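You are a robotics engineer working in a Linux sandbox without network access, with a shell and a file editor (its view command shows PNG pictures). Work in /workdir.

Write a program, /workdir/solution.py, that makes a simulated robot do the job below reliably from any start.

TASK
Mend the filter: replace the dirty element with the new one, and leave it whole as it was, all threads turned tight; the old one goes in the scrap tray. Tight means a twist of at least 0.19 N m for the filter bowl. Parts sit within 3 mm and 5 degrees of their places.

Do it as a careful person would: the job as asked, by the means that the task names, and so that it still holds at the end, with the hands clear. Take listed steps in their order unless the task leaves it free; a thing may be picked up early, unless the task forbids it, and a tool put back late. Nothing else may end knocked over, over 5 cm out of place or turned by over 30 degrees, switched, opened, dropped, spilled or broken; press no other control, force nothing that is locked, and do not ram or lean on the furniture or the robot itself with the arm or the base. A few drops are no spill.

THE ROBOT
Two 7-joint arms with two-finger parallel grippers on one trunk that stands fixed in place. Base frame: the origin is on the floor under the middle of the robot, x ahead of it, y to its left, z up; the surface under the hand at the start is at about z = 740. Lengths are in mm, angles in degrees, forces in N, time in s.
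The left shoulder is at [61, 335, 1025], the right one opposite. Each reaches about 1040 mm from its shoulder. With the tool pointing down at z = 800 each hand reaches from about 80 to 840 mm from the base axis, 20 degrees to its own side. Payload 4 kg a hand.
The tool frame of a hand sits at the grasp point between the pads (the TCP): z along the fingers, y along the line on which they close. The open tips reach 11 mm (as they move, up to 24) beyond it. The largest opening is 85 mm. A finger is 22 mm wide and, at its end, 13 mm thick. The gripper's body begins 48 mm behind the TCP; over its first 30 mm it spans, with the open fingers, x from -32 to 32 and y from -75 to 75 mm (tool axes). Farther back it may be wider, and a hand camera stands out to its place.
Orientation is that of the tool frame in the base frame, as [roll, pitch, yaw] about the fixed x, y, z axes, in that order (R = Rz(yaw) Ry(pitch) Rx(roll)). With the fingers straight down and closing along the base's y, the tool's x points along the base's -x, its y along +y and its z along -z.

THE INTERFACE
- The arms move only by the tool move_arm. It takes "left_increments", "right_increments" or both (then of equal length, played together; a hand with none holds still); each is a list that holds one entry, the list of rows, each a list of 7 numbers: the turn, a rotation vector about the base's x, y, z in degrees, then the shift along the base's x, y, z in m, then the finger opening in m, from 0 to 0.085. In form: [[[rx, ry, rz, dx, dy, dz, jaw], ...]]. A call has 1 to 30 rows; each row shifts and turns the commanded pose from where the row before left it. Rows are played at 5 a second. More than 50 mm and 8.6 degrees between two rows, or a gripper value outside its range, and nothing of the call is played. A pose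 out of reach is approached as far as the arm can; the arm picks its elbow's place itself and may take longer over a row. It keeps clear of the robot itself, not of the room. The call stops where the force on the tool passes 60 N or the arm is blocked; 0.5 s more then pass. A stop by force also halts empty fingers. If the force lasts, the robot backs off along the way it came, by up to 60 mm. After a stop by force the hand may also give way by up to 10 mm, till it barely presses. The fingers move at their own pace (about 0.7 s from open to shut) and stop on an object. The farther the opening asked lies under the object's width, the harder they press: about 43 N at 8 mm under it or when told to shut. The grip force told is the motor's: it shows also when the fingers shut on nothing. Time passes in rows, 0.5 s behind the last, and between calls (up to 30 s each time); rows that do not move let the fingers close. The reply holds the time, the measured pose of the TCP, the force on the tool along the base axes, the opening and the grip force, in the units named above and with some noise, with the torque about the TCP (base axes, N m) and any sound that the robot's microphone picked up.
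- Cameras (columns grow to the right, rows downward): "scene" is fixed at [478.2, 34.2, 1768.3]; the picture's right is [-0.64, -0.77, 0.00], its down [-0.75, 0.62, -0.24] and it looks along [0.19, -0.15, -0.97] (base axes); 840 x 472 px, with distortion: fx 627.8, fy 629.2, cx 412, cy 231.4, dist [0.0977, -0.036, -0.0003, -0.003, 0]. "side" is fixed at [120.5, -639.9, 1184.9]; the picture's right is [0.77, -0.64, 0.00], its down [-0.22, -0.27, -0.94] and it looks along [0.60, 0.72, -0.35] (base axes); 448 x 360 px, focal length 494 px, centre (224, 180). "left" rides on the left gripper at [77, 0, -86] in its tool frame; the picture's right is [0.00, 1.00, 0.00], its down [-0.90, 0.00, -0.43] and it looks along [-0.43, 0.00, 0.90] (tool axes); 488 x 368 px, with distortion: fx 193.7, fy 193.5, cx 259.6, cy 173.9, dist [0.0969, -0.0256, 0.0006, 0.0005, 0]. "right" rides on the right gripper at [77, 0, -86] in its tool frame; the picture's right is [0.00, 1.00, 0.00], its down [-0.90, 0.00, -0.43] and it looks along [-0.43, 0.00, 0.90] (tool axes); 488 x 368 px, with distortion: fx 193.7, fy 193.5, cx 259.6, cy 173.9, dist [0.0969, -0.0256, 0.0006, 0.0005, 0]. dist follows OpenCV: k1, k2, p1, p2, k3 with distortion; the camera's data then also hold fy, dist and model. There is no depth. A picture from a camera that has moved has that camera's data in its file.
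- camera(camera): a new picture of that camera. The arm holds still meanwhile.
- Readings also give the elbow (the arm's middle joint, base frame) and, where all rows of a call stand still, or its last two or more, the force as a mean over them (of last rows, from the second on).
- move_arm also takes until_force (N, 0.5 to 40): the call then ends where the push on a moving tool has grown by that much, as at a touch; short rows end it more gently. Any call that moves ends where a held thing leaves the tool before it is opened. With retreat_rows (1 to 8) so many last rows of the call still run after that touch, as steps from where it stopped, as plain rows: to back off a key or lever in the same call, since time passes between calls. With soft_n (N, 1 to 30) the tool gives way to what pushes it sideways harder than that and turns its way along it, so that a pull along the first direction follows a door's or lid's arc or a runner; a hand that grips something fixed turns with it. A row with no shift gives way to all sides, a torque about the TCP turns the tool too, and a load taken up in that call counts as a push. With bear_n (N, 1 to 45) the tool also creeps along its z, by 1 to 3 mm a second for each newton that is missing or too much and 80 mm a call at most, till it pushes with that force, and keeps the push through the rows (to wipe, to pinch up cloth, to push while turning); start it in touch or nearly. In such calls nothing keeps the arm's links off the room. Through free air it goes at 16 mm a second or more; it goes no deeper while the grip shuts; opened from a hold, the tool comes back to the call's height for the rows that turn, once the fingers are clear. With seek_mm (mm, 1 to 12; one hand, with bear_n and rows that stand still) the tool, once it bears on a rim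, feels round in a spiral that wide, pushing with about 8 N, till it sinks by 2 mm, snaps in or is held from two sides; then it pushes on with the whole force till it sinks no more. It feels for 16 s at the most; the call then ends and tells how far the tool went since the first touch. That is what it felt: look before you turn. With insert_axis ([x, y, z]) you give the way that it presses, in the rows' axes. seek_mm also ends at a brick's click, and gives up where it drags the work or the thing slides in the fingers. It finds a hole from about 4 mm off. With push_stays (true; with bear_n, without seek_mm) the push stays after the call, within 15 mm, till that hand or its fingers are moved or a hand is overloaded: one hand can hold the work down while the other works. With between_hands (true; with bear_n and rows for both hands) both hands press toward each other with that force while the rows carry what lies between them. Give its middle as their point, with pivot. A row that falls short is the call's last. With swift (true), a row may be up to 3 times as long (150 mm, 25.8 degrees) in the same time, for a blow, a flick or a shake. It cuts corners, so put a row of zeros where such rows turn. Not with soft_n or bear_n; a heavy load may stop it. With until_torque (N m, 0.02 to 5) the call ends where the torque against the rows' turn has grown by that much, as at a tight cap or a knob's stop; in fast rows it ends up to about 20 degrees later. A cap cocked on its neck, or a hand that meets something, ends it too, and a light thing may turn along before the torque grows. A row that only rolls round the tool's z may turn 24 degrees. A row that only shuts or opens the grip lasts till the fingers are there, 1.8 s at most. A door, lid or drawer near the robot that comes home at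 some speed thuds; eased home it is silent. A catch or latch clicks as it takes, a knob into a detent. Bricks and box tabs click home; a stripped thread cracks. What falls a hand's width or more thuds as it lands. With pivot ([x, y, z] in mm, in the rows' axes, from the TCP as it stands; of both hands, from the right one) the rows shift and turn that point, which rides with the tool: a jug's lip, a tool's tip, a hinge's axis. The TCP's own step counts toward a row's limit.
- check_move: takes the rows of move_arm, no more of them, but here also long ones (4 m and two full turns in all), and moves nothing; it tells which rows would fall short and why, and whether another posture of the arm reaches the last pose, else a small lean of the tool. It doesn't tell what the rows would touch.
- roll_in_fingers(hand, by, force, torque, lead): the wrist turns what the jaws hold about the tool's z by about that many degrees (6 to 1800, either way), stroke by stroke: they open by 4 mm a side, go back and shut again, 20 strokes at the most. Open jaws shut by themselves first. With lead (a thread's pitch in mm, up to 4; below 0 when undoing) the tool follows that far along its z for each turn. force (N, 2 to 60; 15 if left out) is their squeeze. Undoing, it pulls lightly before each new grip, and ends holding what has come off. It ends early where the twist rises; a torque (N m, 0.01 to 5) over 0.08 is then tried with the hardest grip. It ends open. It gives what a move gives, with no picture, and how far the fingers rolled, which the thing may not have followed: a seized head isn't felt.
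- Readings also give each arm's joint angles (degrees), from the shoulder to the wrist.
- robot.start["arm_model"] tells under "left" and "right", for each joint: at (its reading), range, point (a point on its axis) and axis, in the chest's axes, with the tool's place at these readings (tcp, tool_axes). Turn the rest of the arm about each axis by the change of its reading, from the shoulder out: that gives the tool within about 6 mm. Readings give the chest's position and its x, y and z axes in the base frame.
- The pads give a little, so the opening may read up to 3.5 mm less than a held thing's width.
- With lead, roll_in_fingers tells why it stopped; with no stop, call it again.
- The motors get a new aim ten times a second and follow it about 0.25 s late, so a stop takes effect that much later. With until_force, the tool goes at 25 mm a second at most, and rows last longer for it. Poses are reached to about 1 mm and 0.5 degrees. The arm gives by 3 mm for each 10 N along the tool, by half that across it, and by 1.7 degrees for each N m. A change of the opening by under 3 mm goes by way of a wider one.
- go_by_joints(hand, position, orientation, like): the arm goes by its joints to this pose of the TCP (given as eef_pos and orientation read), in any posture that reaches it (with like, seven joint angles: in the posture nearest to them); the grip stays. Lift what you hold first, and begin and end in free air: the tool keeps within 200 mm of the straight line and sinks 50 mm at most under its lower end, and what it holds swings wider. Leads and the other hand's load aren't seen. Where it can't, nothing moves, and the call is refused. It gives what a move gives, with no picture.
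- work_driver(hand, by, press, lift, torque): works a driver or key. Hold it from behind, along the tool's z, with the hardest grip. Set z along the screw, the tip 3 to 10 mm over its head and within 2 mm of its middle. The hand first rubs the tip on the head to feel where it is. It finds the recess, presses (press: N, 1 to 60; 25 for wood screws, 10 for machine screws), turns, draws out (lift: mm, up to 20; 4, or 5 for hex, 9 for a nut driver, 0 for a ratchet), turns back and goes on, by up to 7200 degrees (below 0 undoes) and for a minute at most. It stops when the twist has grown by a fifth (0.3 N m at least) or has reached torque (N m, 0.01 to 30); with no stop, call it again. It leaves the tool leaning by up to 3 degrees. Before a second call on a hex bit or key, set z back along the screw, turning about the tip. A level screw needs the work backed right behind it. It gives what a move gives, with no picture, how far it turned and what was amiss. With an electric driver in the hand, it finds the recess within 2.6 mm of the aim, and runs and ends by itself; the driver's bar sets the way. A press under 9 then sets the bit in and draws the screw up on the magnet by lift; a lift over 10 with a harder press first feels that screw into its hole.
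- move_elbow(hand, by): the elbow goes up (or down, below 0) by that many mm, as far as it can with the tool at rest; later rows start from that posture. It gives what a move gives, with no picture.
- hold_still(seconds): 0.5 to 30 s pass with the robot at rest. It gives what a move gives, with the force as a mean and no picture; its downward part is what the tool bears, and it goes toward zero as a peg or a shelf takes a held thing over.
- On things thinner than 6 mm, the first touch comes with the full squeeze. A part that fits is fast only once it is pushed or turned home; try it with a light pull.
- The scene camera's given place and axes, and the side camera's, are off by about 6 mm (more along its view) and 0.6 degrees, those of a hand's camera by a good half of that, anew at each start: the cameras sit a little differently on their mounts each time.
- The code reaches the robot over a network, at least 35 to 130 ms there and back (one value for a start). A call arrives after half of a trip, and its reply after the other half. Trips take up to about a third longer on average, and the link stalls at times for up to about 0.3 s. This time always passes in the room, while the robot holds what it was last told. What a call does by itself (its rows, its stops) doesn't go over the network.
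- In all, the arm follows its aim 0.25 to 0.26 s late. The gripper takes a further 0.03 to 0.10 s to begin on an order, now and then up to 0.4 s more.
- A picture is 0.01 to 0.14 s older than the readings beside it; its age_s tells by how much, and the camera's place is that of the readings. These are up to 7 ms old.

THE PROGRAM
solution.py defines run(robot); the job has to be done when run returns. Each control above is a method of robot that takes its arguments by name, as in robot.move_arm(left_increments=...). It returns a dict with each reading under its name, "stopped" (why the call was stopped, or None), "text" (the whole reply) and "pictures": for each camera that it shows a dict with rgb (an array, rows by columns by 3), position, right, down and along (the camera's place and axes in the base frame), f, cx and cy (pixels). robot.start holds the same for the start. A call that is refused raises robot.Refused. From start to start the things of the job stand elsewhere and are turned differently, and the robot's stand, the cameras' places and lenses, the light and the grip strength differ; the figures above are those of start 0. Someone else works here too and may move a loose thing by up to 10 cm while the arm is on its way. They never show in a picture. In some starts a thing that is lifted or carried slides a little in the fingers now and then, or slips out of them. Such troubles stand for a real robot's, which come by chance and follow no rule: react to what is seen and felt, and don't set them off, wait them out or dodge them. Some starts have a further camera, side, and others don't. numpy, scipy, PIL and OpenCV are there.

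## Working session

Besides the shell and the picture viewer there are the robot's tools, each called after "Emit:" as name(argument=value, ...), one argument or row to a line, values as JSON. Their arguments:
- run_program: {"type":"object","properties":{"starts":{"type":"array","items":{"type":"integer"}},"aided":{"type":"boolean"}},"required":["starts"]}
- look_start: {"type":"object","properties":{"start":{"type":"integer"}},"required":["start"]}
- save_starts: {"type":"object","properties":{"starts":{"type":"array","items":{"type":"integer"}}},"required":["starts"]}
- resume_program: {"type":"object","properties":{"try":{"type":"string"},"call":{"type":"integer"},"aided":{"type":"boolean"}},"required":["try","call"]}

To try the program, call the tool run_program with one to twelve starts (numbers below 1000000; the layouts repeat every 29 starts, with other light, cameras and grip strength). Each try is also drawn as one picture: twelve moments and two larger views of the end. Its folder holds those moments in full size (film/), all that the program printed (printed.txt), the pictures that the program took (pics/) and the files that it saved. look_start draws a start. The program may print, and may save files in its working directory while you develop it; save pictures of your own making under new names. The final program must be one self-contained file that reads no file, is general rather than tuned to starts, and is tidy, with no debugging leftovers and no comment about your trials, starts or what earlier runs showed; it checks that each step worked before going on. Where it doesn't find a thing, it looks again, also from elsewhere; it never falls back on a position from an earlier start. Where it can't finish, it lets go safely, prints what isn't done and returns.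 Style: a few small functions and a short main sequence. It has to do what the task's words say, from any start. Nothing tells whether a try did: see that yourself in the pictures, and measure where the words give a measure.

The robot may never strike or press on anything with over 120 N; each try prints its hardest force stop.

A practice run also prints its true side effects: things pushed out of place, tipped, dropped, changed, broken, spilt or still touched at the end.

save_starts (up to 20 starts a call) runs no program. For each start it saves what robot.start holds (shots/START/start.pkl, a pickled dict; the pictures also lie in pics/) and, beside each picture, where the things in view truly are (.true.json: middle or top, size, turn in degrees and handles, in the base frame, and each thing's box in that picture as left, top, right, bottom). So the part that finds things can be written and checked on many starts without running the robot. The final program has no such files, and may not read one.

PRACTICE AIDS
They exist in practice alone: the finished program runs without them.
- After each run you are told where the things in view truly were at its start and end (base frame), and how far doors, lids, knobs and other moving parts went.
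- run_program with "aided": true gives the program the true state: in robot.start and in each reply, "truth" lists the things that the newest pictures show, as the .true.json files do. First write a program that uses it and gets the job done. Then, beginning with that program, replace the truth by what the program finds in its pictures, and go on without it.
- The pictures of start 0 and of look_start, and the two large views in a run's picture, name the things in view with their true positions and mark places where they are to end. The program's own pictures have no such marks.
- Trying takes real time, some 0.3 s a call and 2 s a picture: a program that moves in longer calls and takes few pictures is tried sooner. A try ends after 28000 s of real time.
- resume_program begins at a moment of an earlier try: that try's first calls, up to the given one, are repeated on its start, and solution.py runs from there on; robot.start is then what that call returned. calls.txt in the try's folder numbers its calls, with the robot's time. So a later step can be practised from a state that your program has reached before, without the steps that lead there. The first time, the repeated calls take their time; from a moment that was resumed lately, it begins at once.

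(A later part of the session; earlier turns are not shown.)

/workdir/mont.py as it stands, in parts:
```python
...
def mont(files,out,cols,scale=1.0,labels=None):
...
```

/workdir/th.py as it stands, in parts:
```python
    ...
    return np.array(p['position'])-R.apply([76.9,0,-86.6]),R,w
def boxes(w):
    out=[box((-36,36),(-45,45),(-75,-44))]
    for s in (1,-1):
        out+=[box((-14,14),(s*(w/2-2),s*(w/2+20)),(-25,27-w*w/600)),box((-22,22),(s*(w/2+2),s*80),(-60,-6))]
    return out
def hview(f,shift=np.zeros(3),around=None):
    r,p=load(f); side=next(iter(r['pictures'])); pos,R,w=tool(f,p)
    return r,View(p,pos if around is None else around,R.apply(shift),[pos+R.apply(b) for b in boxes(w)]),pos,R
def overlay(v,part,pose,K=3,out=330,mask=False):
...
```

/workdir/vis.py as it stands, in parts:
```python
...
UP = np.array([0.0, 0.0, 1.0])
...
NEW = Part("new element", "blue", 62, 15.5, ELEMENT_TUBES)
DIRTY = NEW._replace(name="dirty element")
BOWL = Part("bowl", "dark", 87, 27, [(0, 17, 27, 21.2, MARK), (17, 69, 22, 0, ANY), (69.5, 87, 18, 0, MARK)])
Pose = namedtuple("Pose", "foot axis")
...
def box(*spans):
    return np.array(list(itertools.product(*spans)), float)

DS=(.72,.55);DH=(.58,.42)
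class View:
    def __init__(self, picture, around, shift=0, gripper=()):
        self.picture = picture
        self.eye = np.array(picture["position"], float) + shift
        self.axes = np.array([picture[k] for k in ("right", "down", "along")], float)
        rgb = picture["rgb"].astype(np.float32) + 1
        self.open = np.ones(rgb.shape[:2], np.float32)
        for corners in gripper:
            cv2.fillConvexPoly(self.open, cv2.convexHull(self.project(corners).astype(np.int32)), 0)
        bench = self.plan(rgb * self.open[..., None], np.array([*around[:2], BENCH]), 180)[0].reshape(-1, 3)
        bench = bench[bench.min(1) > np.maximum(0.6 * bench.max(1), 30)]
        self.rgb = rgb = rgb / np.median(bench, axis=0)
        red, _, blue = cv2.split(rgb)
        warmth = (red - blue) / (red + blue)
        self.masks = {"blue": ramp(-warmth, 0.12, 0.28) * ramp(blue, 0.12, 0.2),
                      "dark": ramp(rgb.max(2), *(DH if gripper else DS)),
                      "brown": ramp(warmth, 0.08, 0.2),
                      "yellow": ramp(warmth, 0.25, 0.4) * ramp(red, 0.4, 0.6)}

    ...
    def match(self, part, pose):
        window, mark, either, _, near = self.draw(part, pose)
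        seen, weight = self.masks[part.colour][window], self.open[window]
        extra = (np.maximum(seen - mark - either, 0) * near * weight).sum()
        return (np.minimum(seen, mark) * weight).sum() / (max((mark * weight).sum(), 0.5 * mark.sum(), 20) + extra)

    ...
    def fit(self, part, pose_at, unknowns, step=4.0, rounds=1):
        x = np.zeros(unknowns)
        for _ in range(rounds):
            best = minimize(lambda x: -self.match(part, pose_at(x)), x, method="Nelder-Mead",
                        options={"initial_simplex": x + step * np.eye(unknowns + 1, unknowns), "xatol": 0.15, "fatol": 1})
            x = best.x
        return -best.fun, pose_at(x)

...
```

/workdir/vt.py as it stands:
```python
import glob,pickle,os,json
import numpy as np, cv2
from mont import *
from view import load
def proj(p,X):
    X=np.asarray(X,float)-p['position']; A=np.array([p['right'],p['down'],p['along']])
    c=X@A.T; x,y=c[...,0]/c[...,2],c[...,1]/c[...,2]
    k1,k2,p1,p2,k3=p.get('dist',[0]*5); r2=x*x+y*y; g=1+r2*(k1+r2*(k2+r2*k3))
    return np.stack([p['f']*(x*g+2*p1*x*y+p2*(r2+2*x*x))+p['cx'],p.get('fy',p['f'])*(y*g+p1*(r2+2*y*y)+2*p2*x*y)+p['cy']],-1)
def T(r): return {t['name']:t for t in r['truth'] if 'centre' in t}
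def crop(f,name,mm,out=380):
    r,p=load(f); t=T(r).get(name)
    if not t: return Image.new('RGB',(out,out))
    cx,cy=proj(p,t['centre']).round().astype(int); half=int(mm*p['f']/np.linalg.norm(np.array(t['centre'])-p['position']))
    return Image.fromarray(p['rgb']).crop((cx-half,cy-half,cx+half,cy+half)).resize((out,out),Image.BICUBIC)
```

View /workdir/v/a.png

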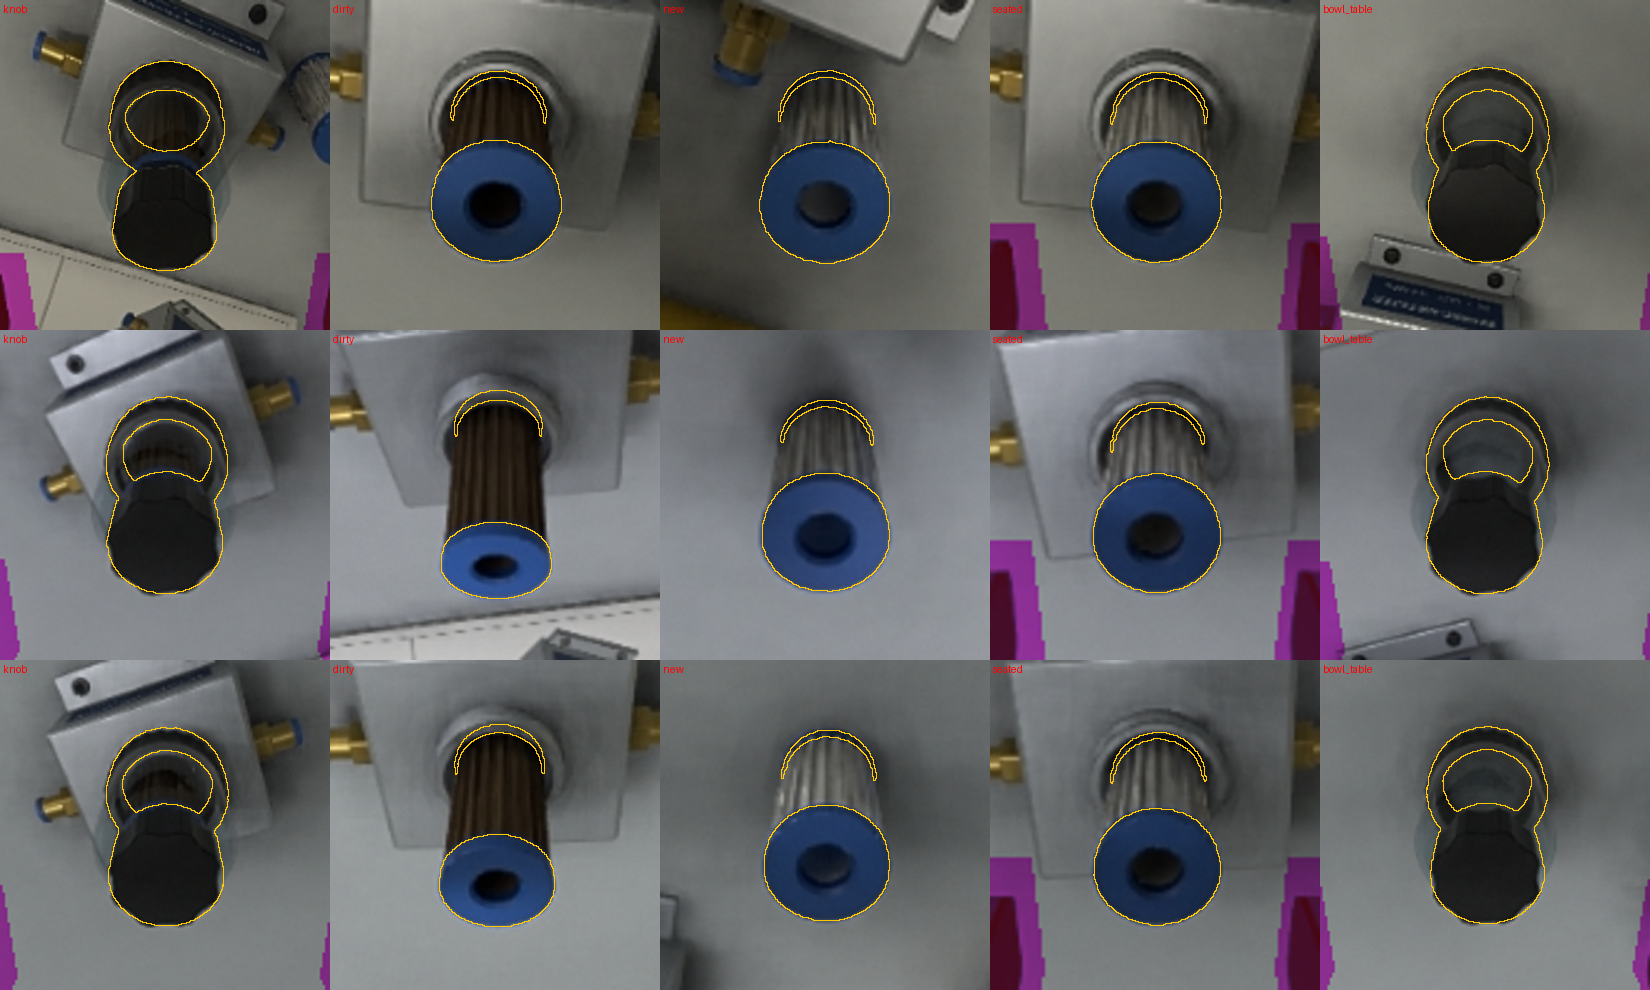

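```bash
cd /workdir && cat > th2.py <<'E'
from th import *
import time
ims=[];lab=[];E={}
def calib(run):
    sh={}
    for tag,part,key in (('knob',BOWL,'filter bowl'),('dirty',DIRTY,'dirty element'),('new',NEW,'new element')):
        fs=sorted(glob.glob(f'{run}/snap_*t_{tag}.pkl'))
        if not fs: continue
        side=os.path.basename(fs[-1])[8]
        if side in sh: continue
        r,v,pos,R=hview(fs[-1]); t=T(r)[key]
        foot=np.array([*t['centre'][:2],t['foot_top_z'][0]])
        s,q=v.fit(part,lambda x:Pose(foot+x,UP),3,3,2); sh[side]=R.inv().apply(foot-q.foot)
    return sh
def heldfit(v,part,R,pose):
    grip=pose.foot+45*pose.axis
    def at(x,d=0):
        axis=Rotation.from_rotvec(R.apply([0,1.5*x[3],0]),degrees=True).apply(pose.axis)
        return Pose(grip+R.apply(x[:3]*[1,.3,1])-d*axis-45*axis,axis)
    d=max(range(0,45,3),key=lambda d:v.match(part,at(np.zeros(4),d)))
    return v.fit(part,lambda x:at(x,d),4,3,2)
if __name__=='__main__':
  t0=time.time()
  for run in sorted(glob.glob('runs/01[12]*')):
    sh=calib(run)
    for tags,part,key,depth in ((('bowl_up','bowl_carried','bowl_up2','bowl_carried2'),BOWL,'filter bowl',46),(('dirty_up','dirty_carried'),DIRTY,'dirty element',48),(('new_grip','new_up','new_carried'),NEW,'new element',48)):
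      for tag in tags:
        fs=sorted(glob.glob(f'{run}/snap_*t_{tag}.pkl'))
        if not fs: continue
        r,v,pos,R=hview(fs[-1],sh[os.path.basename(fs[-1])[8]]); t=T(r).get(key)
        if not t: continue
        s,q=heldfit(v,part,R,Pose(pos-depth*UP,UP))
        e=R.inv().apply(q.foot+q.axis*part.length/2-t['centre']); tilt=np.degrees(np.arcsin(q.axis@np.cross(R.apply([0,1,0]),UP)))
        slid=pos[2]-t['centre'][2]+part.length/2-depth
        if t['tilt']<1 and abs(slid)<5: E.setdefault(tag,[]).append([s,*e,tilt])
        odd=t['tilt']>=1 or abs(slid)>=5 or np.abs(e).max()>3.5 or abs(tilt)>4
        if odd: print(run[5:],tag,f'{s:.2f}',e.round(1),'tilt %.1f true %d slid %.0f'%(tilt,t['tilt'],slid))
        if odd and len(ims)<15: ims.append(overlay(v,part,q)); lab.append(run[5:]+tag)
  for k,a in E.items(): print(k,len(a),np.mean(a,0).round(2),np.std(a,0).round(2),np.min(a,0)[0].round(2))
  print(time.time()-t0)
  mont(ims,'v/a.png',5,1,lab)
E
python th2.py
```

```text
011_start10 bowl_up 0.67 [10.7  1.6 31.1] tilt -17.7 true 0 slid -1
011_start10 bowl_carried 0.57 [-4.3 -0.9 27.1] tilt -8.3 true 0 slid -2
011_start10 bowl_up2 0.59 [-4.7 -0.5 25.1] tilt -7.3 true 0 slid 2
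011_start10 bowl_carried2 0.66 [10.9  1.3 31. ] tilt -16.9 true 0 slid 1
011_start10 dirty_up 0.74 [-22.8  -1.9  45.8] tilt 32.7 true 0 slid 0
011_start10 dirty_carried 0.17 [-3.6 -1.1  4.8] tilt 0.7 true 0 slid -1
011_start10 new_grip 0.53 [-13.4  -2.4  38.3] tilt 26.6 true 0 slid -1
011_start10 new_up 0.55 [-18.3  -2.   47.1] tilt 31.5 true 0 slid -0
011_start10 new_carried 0.52 [-11.2  -2.   35.4] tilt 27.9 true 0 slid 0
011_start14 bowl_up 0.69 [12.1  0.2 29.2] tilt -20.2 true 0 slid -1
011_start14 bowl_carried 0.65 [-2.6 -0.6 21.7] tilt -7.2 true 0 slid -1
011_start14 bowl_up2 0.64 [-2.3  0.8 19.1] tilt -6.3 true 0 slid 2
011_start14 bowl_carried2 0.56 [-3.4 -0.7 19.3] tilt -5.7 true 0 slid 2
011_start14 dirty_up 0.90 [-15.8  -0.8  28. ] tilt 9.0 true 0 slid -1
011_start14 dirty_carried 0.90 [-17.3  -0.7  30. ] tilt 8.5 true 0 slid -0
011_start14 new_grip 0.91 [-18.7  -1.3  32.3] tilt 10.0 true 0 slid 2
011_start14 new_up 0.92 [-13.   -1.5  22.6] tilt 7.4 true 0 slid 2
011_start14 new_carried 0.92 [-12.   -1.   22.5] tilt 7.7 true 0 slid 1
011_start16 bowl_up 0.68 [15.7  0.6 23.9] tilt -21.8 true 0 slid -2
011_start16 bowl_carried 0.64 [-3.6  0.5 23. ] tilt -8.2 true 0 slid -2
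011_start16 bowl_up2 0.64 [-4.1 -0.2 19.6] tilt -6.3 true 0 slid 3
011_start16 bowl_carried2 0.60 [-3.1  0.1 19.3] tilt -6.7 true 0 slid 2
011_start16 dirty_up 0.87 [-22.9  -0.1  40.7] tilt 12.1 true 0 slid 1
011_start16 dirty_carried 0.88 [-23.9   0.3  40. ] tilt 10.5 true 0 slid 1
011_start16 new_grip 0.93 [-8.  -0.6 13. ] tilt 10.1 true 0 slid -0
011_start16 new_up 0.89 [-9.  -0.2 14.2] tilt 10.9 true 0 slid 0
011_start16 new_carried 0.91 [-9.4  0.6 15.2] tilt 12.3 true 0 slid 0
011_start21 bowl_up 0.70 [-18.5   3.7  62.2] tilt 25.3 true 0 slid -2
011_start21 bowl_carried 0.65 [-1.8  0.3 20.6] tilt -9.4 true 0 slid -2
011_start21 bowl_up2 0.63 [-1.5 -0.3 17.3] tilt -8.1 true 0 slid 2
011_start21 bowl_carried2 0.58 [-2.8  0.6 19. ] tilt -7.0 true 0 slid 1
011_start21 dirty_up 0.84 [-19.9  -0.7  38.1] tilt 24.4 true 0 slid 1
011_start21 dirty_carried 0.83 [-20.1  -1.4  36.9] tilt 21.2 true 0 slid 0
011_start21 new_grip 0.88 [-21.7  -1.1  36. ] tilt 11.2 true 0 slid -0
011_start21 new_up 0.89 [-24.   -0.9  41.4] tilt 12.6 true 0 slid -0
011_start21 new_carried 0.88 [-20.3  -0.8  33.9] tilt 10.7 true 0 slid 0
011_start3 bowl_up 0.63 [10.9  1.6 18.4] tilt -34.8 true 0 slid -1
011_start3 bowl_carried 0.70 [-1.7  1.4 16.9] tilt -8.3 true 0 slid -0
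011_start3 bowl_up2 0.66 [-3.6 -0.2 15. ] tilt -4.6 true 0 slid 3
011_start3 bowl_carried2 0.57 [-2.4 -1.3 13.9] tilt -5.9 true 0 slid 3
011_start3 dirty_up 0.84 [-5.3  0.1  8. ] tilt 0.3 true 2 slid 4
011_start3 dirty_carried 0.81 [-4.3 -0.3  5.7] tilt -1.1 true 2 slid 5
011_start3 new_grip 0.84 [-30.3  -0.   35.6] tilt -0.7 true 0 slid -0
011_start3 new_up 0.93 [-12.3  -0.7  20.3] tilt 7.4 true 0 slid -1
011_start3 new_carried 0.92 [-15.8  -0.8  25.6] tilt 9.7 true 0 slid -0
012_start1 bowl_up 0.65 [13.4  0.7 30.8] tilt -18.5 true 0 slid -2
012_start1 bowl_carried 0.67 [-3.4 -0.2 20.6] tilt -8.4 true 0 slid -1
012_start1 bowl_up2 0.65 [-4.4 -0.4 19.5] tilt -6.3 true 0 slid 2
012_start1 bowl_carried2 0.66 [11.4  0.6 31.9] tilt -17.8 true 0 slid 2
012_start1 dirty_up 0.80 [-9.8 -0.1 18.9] tilt 17.8 true 0 slid 1
012_start1 dirty_carried 0.77 [-11.    0.1  19.1] tilt 17.2 true 0 slid 2
012_start1 new_grip 0.87 [-16.8  -0.8  27. ] tilt 9.7 true 0 slid -0
012_start1 new_up 0.81 [-18.   -1.   28.3] tilt 9.9 true 0 slid 0
012_start1 new_carried 0.91 [-16.5  -0.1  28. ] tilt 10.4 true 0 slid -1
012_start11 bowl_up 0.53 [-2.7 -2.1 20.8] tilt -7.4 true 0 slid -2
012_start11 bowl_carried 0.58 [-2.5 -0.3 17.4] tilt -8.1 true 0 slid 1
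012_start11 bowl_up2 0.60 [-4.2 -0.8 21.1] tilt -8.0 true 0 slid -0
012_start11 bowl_carried2 0.65 [14.6 -0.9 28.3] tilt -16.7 true 0 slid 0
012_start11 dirty_up 0.89 [-17.6  -1.2  28.4] tilt 10.0 true 0 slid -0
012_start11 dirty_carried 0.68 [-14.8  -1.   29.7] tilt 18.0 true 0 slid 0
012_start11 new_grip 0.90 [-14.4  -0.5  23.7] tilt 9.0 true 0 slid -0
012_start11 new_up 0.90 [-15.4  -1.1  23.7] tilt 8.6 true 0 slid -1
012_start11 new_carried 0.91 [-15.7  -1.   25.7] tilt 10.6 true 0 slid -1
012_start12 bowl_up 0.64 [12.6  0.3 30.1] tilt -20.0 true 0 slid -1
012_start12 bowl_carried 0.64 [-2.5 -0.9 17.5] tilt -8.6 true 0 slid -1
012_start12 bowl_up2 0.67 [-2.9 -1.4 13.6] tilt -6.4 true 0 slid 3
012_start12 bowl_carried2 0.56 [-1.   0.2 12.3] tilt -6.6 true 0 slid 3
012_start12 dirty_up 0.87 [-16.    0.5  29.5] tilt 18.7 true 0 slid 1
012_start12 dirty_carried 0.89 [-15.8  -0.2  28.1] tilt 16.5 true 0 slid 0
012_start12 new_grip 0.89 [-16.3  -1.2  23.9] tilt 8.6 true 0 slid -1
012_start12 new_up 0.87 [-18.8  -0.7  28.6] tilt 10.1 true 0 slid -1
012_start12 new_carried 0.90 [-17.9  -0.9  28.5] tilt 11.2 true 0 slid -0
012_start13 bowl_up 0.56 [ 1.9  0.7 17.6] tilt -5.9 true 0 slid -0
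012_start13 bowl_carried 0.68 [-2.7 -0.4 22.5] tilt -8.1 true 0 slid -1
012_start13 bowl_up2 0.66 [-3.1  0.3 21.4] tilt -7.7 true 0 slid 1
012_start13 bowl_carried2 0.68 [13.7  1.5 28.7] tilt -17.9 true 0 slid 0
012_start13 dirty_up 0.54 [-3.5 -0.2  2.2] tilt 17.1 true 0 slid -1
012_start13 dirty_carried 0.68 [-14.4  -0.4  32.5] tilt 26.5 true 0 slid -2
012_start13 new_grip 0.84 [-25.7  -1.2  44.2] tilt 14.9 true 0 slid -1
012_start13 new_up 0.85 [-26.8  -0.8  45.3] tilt 15.1 true 0 slid -1
012_start13 new_carried 0.86 [-26.2  -1.7  44.9] tilt 16.0 true 0 slid -1
012_start15 bowl_up 0.57 [ 0.3 -0.6 20.6] tilt -7.8 true 0 slid -1
012_start15 bowl_carried 0.63 [-3.9  0.4 22.9] tilt -7.9 true 0 slid -1
012_start15 bowl_up2 0.62 [-3.1  0.1 20.4] tilt -6.8 true 0 slid 2
012_start15 bowl_carried2 0.57 [-1.8  0.8 18.6] tilt -7.2 true 0 slid 2
012_start15 dirty_up 0.87 [-22.8  -1.   40.8] tilt 12.6 true 0 slid 1
012_start15 dirty_carried 0.86 [-25.4  -0.1  43.8] tilt 12.1 true 0 slid 0
012_start15 new_grip 0.70 [-9.  -0.4 16.3] tilt 22.3 true 0 slid 0
012_start15 new_up 0.48 [-2.  -0.6 -1.9] tilt 18.9 true 0 slid 0
012_start15 new_carried 0.65 [-9.1  0.1 15.2] tilt 22.3 true 0 slid 1
012_start17 bowl_up 0.66 [12.   0.5 32.6] tilt -18.7 true 0 slid -1
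012_start17 bowl_carried 0.58 [-5.1 -0.2 21.5] tilt -8.4 true 0 slid -1
012_start17 bowl_up2 0.59 [-4.5 -0.6 18.2] tilt -6.9 true 0 slid 1
012_start17 bowl_carried2 0.65 [12.3  0.1 32. ] tilt -17.6 true 0 slid 2
012_start17 dirty_up 0.85 [-17.   -0.9  27.9] tilt 19.4 true 0 slid -1
012_start17 dirty_carried 0.85 [-17.8  -1.   30.5] tilt 19.6 true 0 slid -2
012_start17 new_grip 0.90 [-21.6  -0.7  34. ] tilt 12.4 true 0 slid -2
012_start17 new_up 0.90 [-18.8  -0.9  28.9] tilt 10.6 true 0 slid -2
012_start17 new_carried 0.90 [-19.3  -0.9  29.7] tilt 11.0 true 0 slid -2
012_start2 bowl_up 0.55 [ 0.4  0.3 18.4] tilt -5.1 true 0 slid -1
012_start2 bowl_carried 0.56 [-3.4 -0.4 21.5] tilt -6.6 true 1 slid -1
012_start2 bowl_up2 0.57 [-3.2  0.5 19.6] tilt -5.9 true 0 slid 1
012_start2 bowl_carried2 0.65 [11.1  0.1 31. ] tilt -17.4 true 0 slid 2
012_start2 dirty_up 0.87 [-15.2   0.2  29. ] tilt 20.6 true 1 slid 1
012_start2 dirty_carried 0.87 [-14.1  -0.   26.9] tilt 16.9 true 1 slid 0
012_start2 new_grip 0.88 [-18.9   0.1  31.8] tilt 11.2 true 0 slid -1
012_start2 new_up 0.89 [-20.1   0.2  31.9] tilt 10.9 true 0 slid -1
012_start2 new_carried 0.88 [-19.5  -0.2  32.7] tilt 12.2 true 0 slid -1
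012_start5 bowl_up 0.87 [-0.8 -0.6 -3.5] tilt 0.3 true 2 slid 32
012_start5 bowl_carried 0.97 [-2.4  0.4  4. ] tilt -34.6 true 38 slid 30
012_start5 bowl_up2 0.86 [-9.7  0.4 20.9] tilt 37.6 true 91 slid 20
012_start5 bowl_carried2 0.83 [-8.4  0.7 24.1] tilt 28.5 true 91 slid 20
012_start5 dirty_up 0.90 [-16.2   0.5  29. ] tilt 18.7 true 0 slid 1
012_start5 dirty_carried 0.90 [-13.6   0.5  21.3] tilt 11.8 true 0 slid 1
012_start5 new_grip 0.68 [-16.6   1.2  27.4] tilt 10.7 true 0 slid -1
012_start5 new_up 0.75 [-17.5   0.5  27.6] tilt 9.9 true 0 slid -1
012_start5 new_carried 0.89 [-18.2   0.3  28.8] tilt 10.6 true 0 slid -0
012_start6 bowl_up 0.53 [-1.4 -0.8 19.6] tilt -6.2 true 0 slid -1
012_start6 bowl_carried 0.58 [-4.1  0.1 21.3] tilt -6.6 true 0 slid -1
012_start6 bowl_up2 0.66 [-3.1  1.  14.9] tilt -4.9 true 0 slid 4
012_start6 bowl_carried2 0.63 [-1.3 -0.3 13.1] tilt -4.6 true 0 slid 4
012_start6 dirty_up 0.91 [-13.3   0.   24.9] tilt 8.0 true 0 slid -1
012_start6 dirty_carried 0.92 [-19.2  -0.6  32.3] tilt 9.5 true 0 slid -1
012_start6 new_grip 0.91 [-14.7  -0.8  25.1] tilt 8.2 true 0 slid -0
012_start6 new_up 0.92 [-13.9  -0.6  23.8] tilt 7.6 true 0 slid -0
012_start6 new_carried 0.92 [-13.3  -0.1  22.3] tilt 7.3 true 0 slid -0
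012_start7 bowl_up 0.66 [12.3  0.5 31.9] tilt -19.3 true 0 slid -1
012_start7 bowl_carried 0.56 [-1.8  0.9 16.1] tilt -7.4 true 0 slid -1
012_start7 bowl_up2 0.61 [-1.6  0.9 12.4] tilt -6.5 true 0 slid 1
012_start7 bowl_carried2 0.57 [ 0.8  0.3 11. ] tilt -7.6 true 0 slid 2
012_start7 dirty_up 0.90 [-4.1  0.9  6.9] tilt 3.1 true 0 slid 0
012_start7 dirty_carried 0.92 [-5.   0.7  7.8] tilt 2.6 true 1 slid -0
012_start7 new_grip 0.93 [-8.9  0.6 13.2] tilt 4.7 true 0 slid -1
012_start7 new_up 0.90 [-8.5  0.3 11.6] tilt 4.0 true 0 slid -1
012_start7 new_carried 0.89 [-9.3  0.1 13.6] tilt 4.9 true 0 slid -1
012_start8 bowl_up 0.53 [ 0.5  0.7 14.9] tilt -7.2 true 0 slid 0
012_start8 bowl_carried 0.58 [-3.4 -0.1 17.7] tilt -6.8 true 0 slid -0
012_start8 bowl_up2 0.64 [-0.9  0.6 10.5] tilt -6.2 true 0 slid 4
012_start8 bowl_carried2 0.61 [ 0.7 -0.8  9.8] tilt -6.2 true 0 slid 4
012_start8 dirty_up 0.91 [-16.7  -0.5  27.7] tilt 9.7 true 0 slid -1
012_start8 dirty_carried 0.82 [-31.1  -1.2  35.8] tilt -2.4 true 0 slid -1
012_start8 new_grip 0.91 [-13.4  -0.6  21. ] tilt 7.5 true 0 slid 1
012_start8 new_up 0.90 [-16.9  -0.7  26.4] tilt 9.6 true 0 slid 2
012_start8 new_carried 0.91 [-12.4  -0.4  20.8] tilt 8.6 true 0 slid 2
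012_start9 bowl_up 0.65 [-14.    3.7  55.6] tilt 23.2 true 0 slid -2
012_start9 bowl_carried 0.73 [-2.6 -0.4 20.2] tilt -9.7 true 0 slid -2
012_start9 bowl_up2 0.63 [-2.5 -0.5 18.5] tilt -7.5 true 0 slid 1
012_start9 bowl_carried2 0.66 [14.9 -1.  28.1] tilt -17.6 true 0 slid 2
012_start9 dirty_up 0.86 [-18.1  -0.9  32.6] tilt 19.7 true 0 slid 0
012_start9 dirty_carried 0.86 [-18.1  -0.2  32.7] tilt 18.2 true 0 slid -0
012_start9 new_grip 0.85 [-27.2   0.1  43. ] tilt 14.4 true 0 slid -1
012_start9 new_up 0.81 [-39.6  -0.2  64.4] tilt 22.9 true 0 slid -1
012_start9 new_carried 0.85 [-26.2   0.1  43.3] tilt 15.1 true 0 slid -1
bowl_up 16 [  0.62   4.13   0.72  28.59 -10.13] [ 0.06  9.79  1.42 12.85 15.16] 0.53
bowl_carried 15 [ 0.63 -3.05 -0.03 20.47 -8.09] [0.05 0.97 0.63 2.84 0.82] 0.56
bowl_up2 16 [ 0.63 -3.1  -0.05 17.89 -6.61] [0.03 1.11 0.67 3.63 0.96] 0.57
bowl_carried2 16 [  0.62   4.66   0.05  21.69 -11.2 ] [0.04 7.24 0.8  8.01 5.52] 0.56
dirty_up 15 [  0.84 -15.78  -0.42  28.09  15.53] [ 0.09  5.82  0.71 11.48  7.16] 0.54
dirty_carried 14 [  0.79 -17.57  -0.49  29.83  13.43] [0.19 6.37 0.56 9.35 7.57] 0.17
new_grip 17 [  0.84 -17.38  -0.57  28.58  11.23] [0.1  6.18 0.78 9.25 5.99] 0.53
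new_up 17 [  0.83 -17.21  -0.65  28.47  12.23] [ 0.13  7.99  0.61 14.67  6.48] 0.48
new_carried 17 [  0.86 -16.01  -0.51  27.41  12.26] [0.11 5.17 0.71 8.7  5.44] 0.52
81.58002161979675
```

View /workdir/v/a.png

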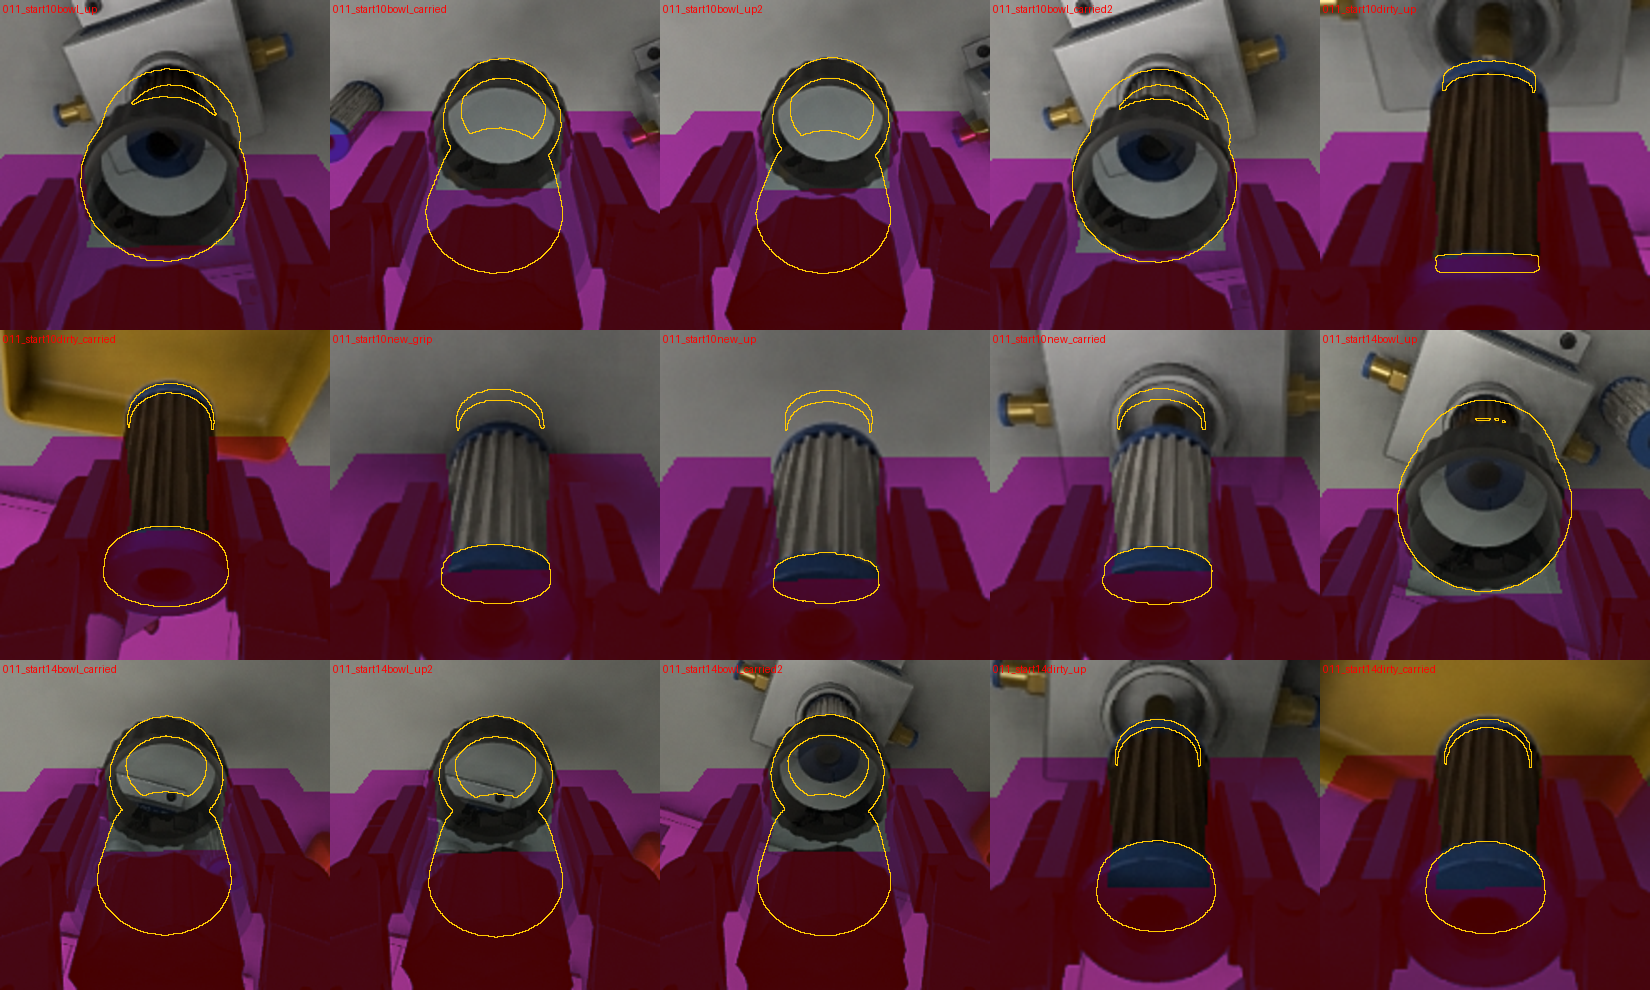

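```bash
cd /workdir && python - <<'E'
s=open('th.py').read()
a=s.index('def boxes'); b=s.index('def hview')
s=s[:a]+'''def boxes(w):
    out=[box((-20,20),(-45,45),(-75,-54))]
    for s in (1,-1):
        out+=[box((-12,12),(s*(w/2-1),s*(w/2+17)),(-20,26-w*w/600)),box((-19,19),(s*(w/2+4),s*80),(-60,-12))]
    return out
'''+s[b:]
open('th.py','w').write(s)
s=open('vis.py').read()
s=s.replace('''seen, weight = self.masks[part.colour][window], self.open[window]''','''seen = self.masks[part.colour][window]
        weight = self.open[window] if part.colour == "dark" else 1
        if self.held: either = 0.5 * either''').replace("class View:","class View:\n    held=False")
s=s.replace('''extra = (np.maximum(seen - mark - either, 0) * near * weight).sum()''','''extra = (np.maximum(seen - mark, 0) * (1 - either) * near * weight).sum()''')
open('vis.py','w').write(s)
s=open('th2.py').read()
s=s.replace("    grip=pose","    v.held=True\n    grip=pose").replace("if odd: print","if odd and len(ims)<15: print")
open('th2.py','w').write(s)
E
python th2.py
```

```text
011_start3 dirty_up 0.80 [-0.5  0.6 -0.6] tilt -2.2 true 2 slid 4
011_start3 dirty_carried 0.84 [ 0.  -0.  -1.8] tilt -3.1 true 2 slid 5
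012_start1 new_grip 0.65 [-7.6 -0.4 11. ] tilt 3.7 true 0 slid -0
012_start1 new_up 0.53 [-3.7 -0.4  3.6] tilt 1.3 true 0 slid 0
012_start11 bowl_carried2 0.86 [-1.  -1.  -3.7] tilt 0.9 true 0 slid 0
012_start13 bowl_up 0.86 [ 0.2  0.2 -4. ] tilt 0.1 true 0 slid -0
012_start2 bowl_carried 0.91 [-0.6 -0.3 -1.5] tilt 0.8 true 1 slid -1
012_start2 dirty_up 0.66 [-0.5  0.2 -1.4] tilt -0.0 true 1 slid 1
012_start2 dirty_carried 0.78 [-0.4 -0.2 -0.6] tilt -0.5 true 1 slid 0
012_start5 bowl_up 0.82 [-0.7 -0.5 -0.7] tilt -0.9 true 2 slid 32
012_start5 bowl_carried 0.88 [-1.   0.4  4. ] tilt -33.8 true 38 slid 30
012_start5 bowl_up2 0.57 [ 6.1 -1.1 -3.5] tilt 13.5 true 91 slid 20
012_start5 bowl_carried2 0.56 [ 5.8 -1.  -3.9] tilt 13.0 true 91 slid 20
012_start5 new_grip 0.46 [-6.8  1.6 11. ] tilt 4.4 true 0 slid -1
012_start5 new_up 0.45 [-7.6  0.8 11.7] tilt 4.0 true 0 slid -1
bowl_up 16 [ 0.85 -0.33 -0.31 -2.21  0.41] [0.01 0.86 0.92 0.93 0.34] 0.83
bowl_carried 15 [ 0.9  -0.53 -0.31 -2.01  0.48] [0.01 0.82 0.64 0.87 0.32] 0.88
bowl_up2 16 [ 0.9  -0.75 -0.32 -1.77  0.27] [0.01 0.82 0.61 0.97 0.32] 0.88
bowl_carried2 16 [ 0.86 -0.88 -0.23 -1.95  0.32] [0.01 0.73 0.5  0.87 0.37] 0.85
dirty_up 15 [ 0.7  -0.21 -0.22 -1.17 -0.48] [0.08 0.73 0.6  0.81 0.42] 0.58
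dirty_carried 14 [ 0.78 -0.82 -0.11 -0.78 -0.92] [0.06 0.84 0.63 1.22 0.36] 0.63
new_grip 17 [ 0.8  -1.2  -0.2   0.22  0.34] [0.12 2.33 0.67 4.03 1.4 ] 0.46
new_up 17 [ 0.73 -1.36 -0.25  0.15  0.19] [0.11 1.84 0.6  3.17 1.06] 0.45
new_carried 17 [ 0.76 -0.48 -0.1  -0.86  0.33] [0.05 0.78 0.54 0.96 0.4 ] 0.64
81.57147312164307
```

View /workdir/v/a.png

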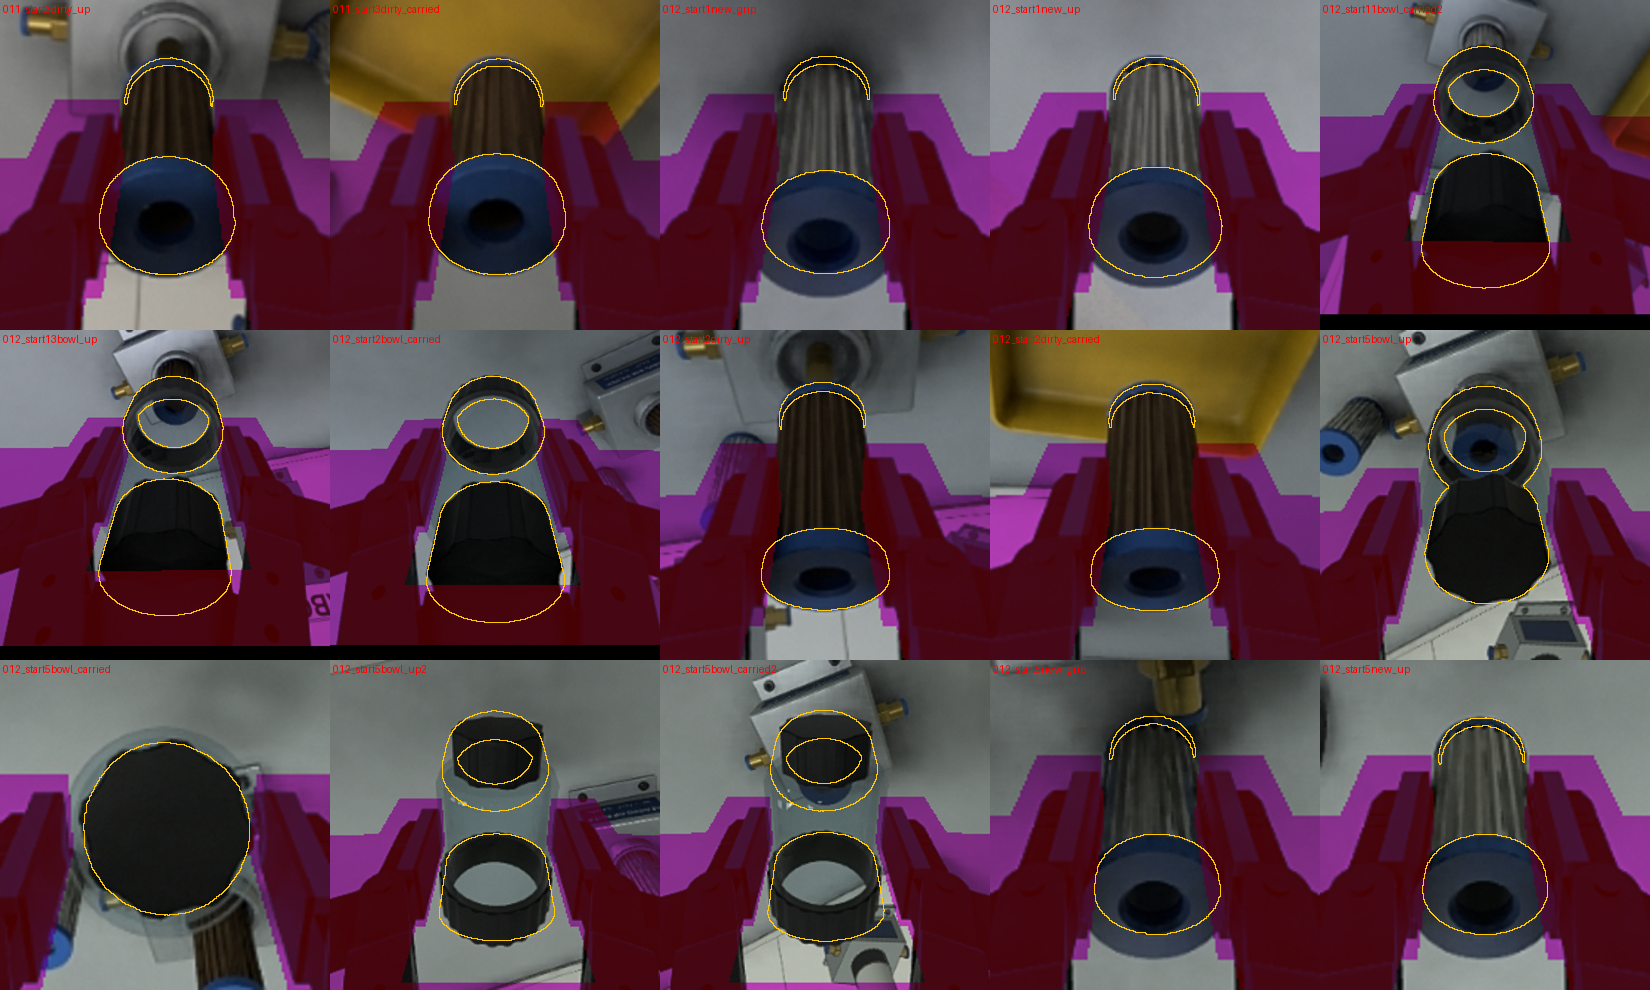

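```bash
cd /workdir && sed -i 's/ramp(-warmth, 0.12, 0.28) \* ramp(blue, 0.12, 0.2)/ramp(-warmth, *BL) * ramp(blue, 0.12, 0.2)/; s/^DS=/BL=(.12,.28);DS=/' vis.py && cat > th3.py <<'E'
from th2 import *
import sys
vis.BL=eval(sys.argv[1])
for run in sorted(glob.glob('runs/01[12]*')):
    sh=calib(run)
    for tags,part,key,depth in ((('dirty_up','dirty','seated','new'),DIRTY,'dirty element',48),(('new_grip','new_up','new_carried'),NEW,'new element',48)):
      for tag in tags:
        fs=sorted(glob.glob(f'{run}/snap_*t_{tag}.pkl'))
        if not fs: continue
        r,v,pos,R=hview(fs[-1],sh[os.path.basename(fs[-1])[8]]); t=T(r).get('new element' if tag in('seated','new') else key)
        if not t or t['tilt']>=1: continue
        if '_' in tag: s,q=heldfit(v,part,R,Pose(pos-depth*UP,UP))
        else:
            foot=np.array([*t['centre'][:2],t['foot_top_z'][0]]); s,q=v.fit(part,lambda x:Pose(foot+x,UP),3,3,2)
        e=R.inv().apply(q.foot+q.axis*part.length/2-t['centre']); tilt=np.degrees(np.arcsin(q.axis@np.cross(R.apply([0,1,0]),UP)))
        E.setdefault(tag,[]).append([s,*e,tilt])
print(vis.BL)
for k,a in E.items(): print(k,len(a),np.mean(a,0).round(1),np.std(a,0).round(1),np.min(a,0)[0].round(2))
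E
(python th3.py "(.06,.16)" > o1 &  python th3.py "(.09,.2)" > o2; wait); cat o1 o2
```

```text
(0.06, 0.16)
dirty_up 15 [ 0.8  0.2 -0.2 -1.7 -0.9] [0.  1.1 0.6 1.4 0.5] 0.69
dirty 17 [ 0.8  1.8 -0.2 -3.7  0. ] [0.  0.9 0.3 1.6 0. ] 0.8
seated 17 [ 0.8  0.6 -0.2 -1.9  0. ] [0.  0.9 0.3 1.2 0. ] 0.8
new 17 [ 0.9  0.5 -0.4 -2.2  0. ] [0.  0.9 0.5 1.3 0. ] 0.84
new_grip 17 [ 0.8  0.3 -0.3 -1.9 -0.5] [0.1 0.7 0.6 1.  0.3] 0.68
new_up 17 [ 0.8 -0.1 -0.3 -1.6 -0.5] [0.  0.7 0.6 0.9 0.4] 0.72
new_carried 17 [ 0.8  0.2 -0.1 -1.7 -0.1] [0.  0.8 0.5 1.1 0.3] 0.75
(0.09, 0.2)
dirty_up 15 [ 0.8  0.  -0.2 -1.5 -0.7] [0.  0.9 0.6 1.1 0.4] 0.65
dirty 17 [ 0.8  1.1 -0.3 -2.4  0. ] [0.  0.8 0.3 1.3 0. ] 0.8
seated 17 [ 0.8 -0.2 -0.2 -0.5  0. ] [0.  0.9 0.3 1.1 0. ] 0.8
new 17 [ 0.9 -0.2 -0.4 -1.1  0. ] [0.  0.7 0.5 1.  0. ] 0.83
new_grip 17 [ 0.8 -0.1 -0.2 -1.5 -0.3] [0.1 0.8 0.6 1.  0.4] 0.59
new_up 17 [ 0.8 -0.4 -0.3 -1.2 -0.3] [0.1 0.7 0.6 1.  0.4] 0.59
new_carried 17 [ 0.8 -0.  -0.1 -1.4  0.1] [0.  0.7 0.5 0.9 0.4] 0.73
```

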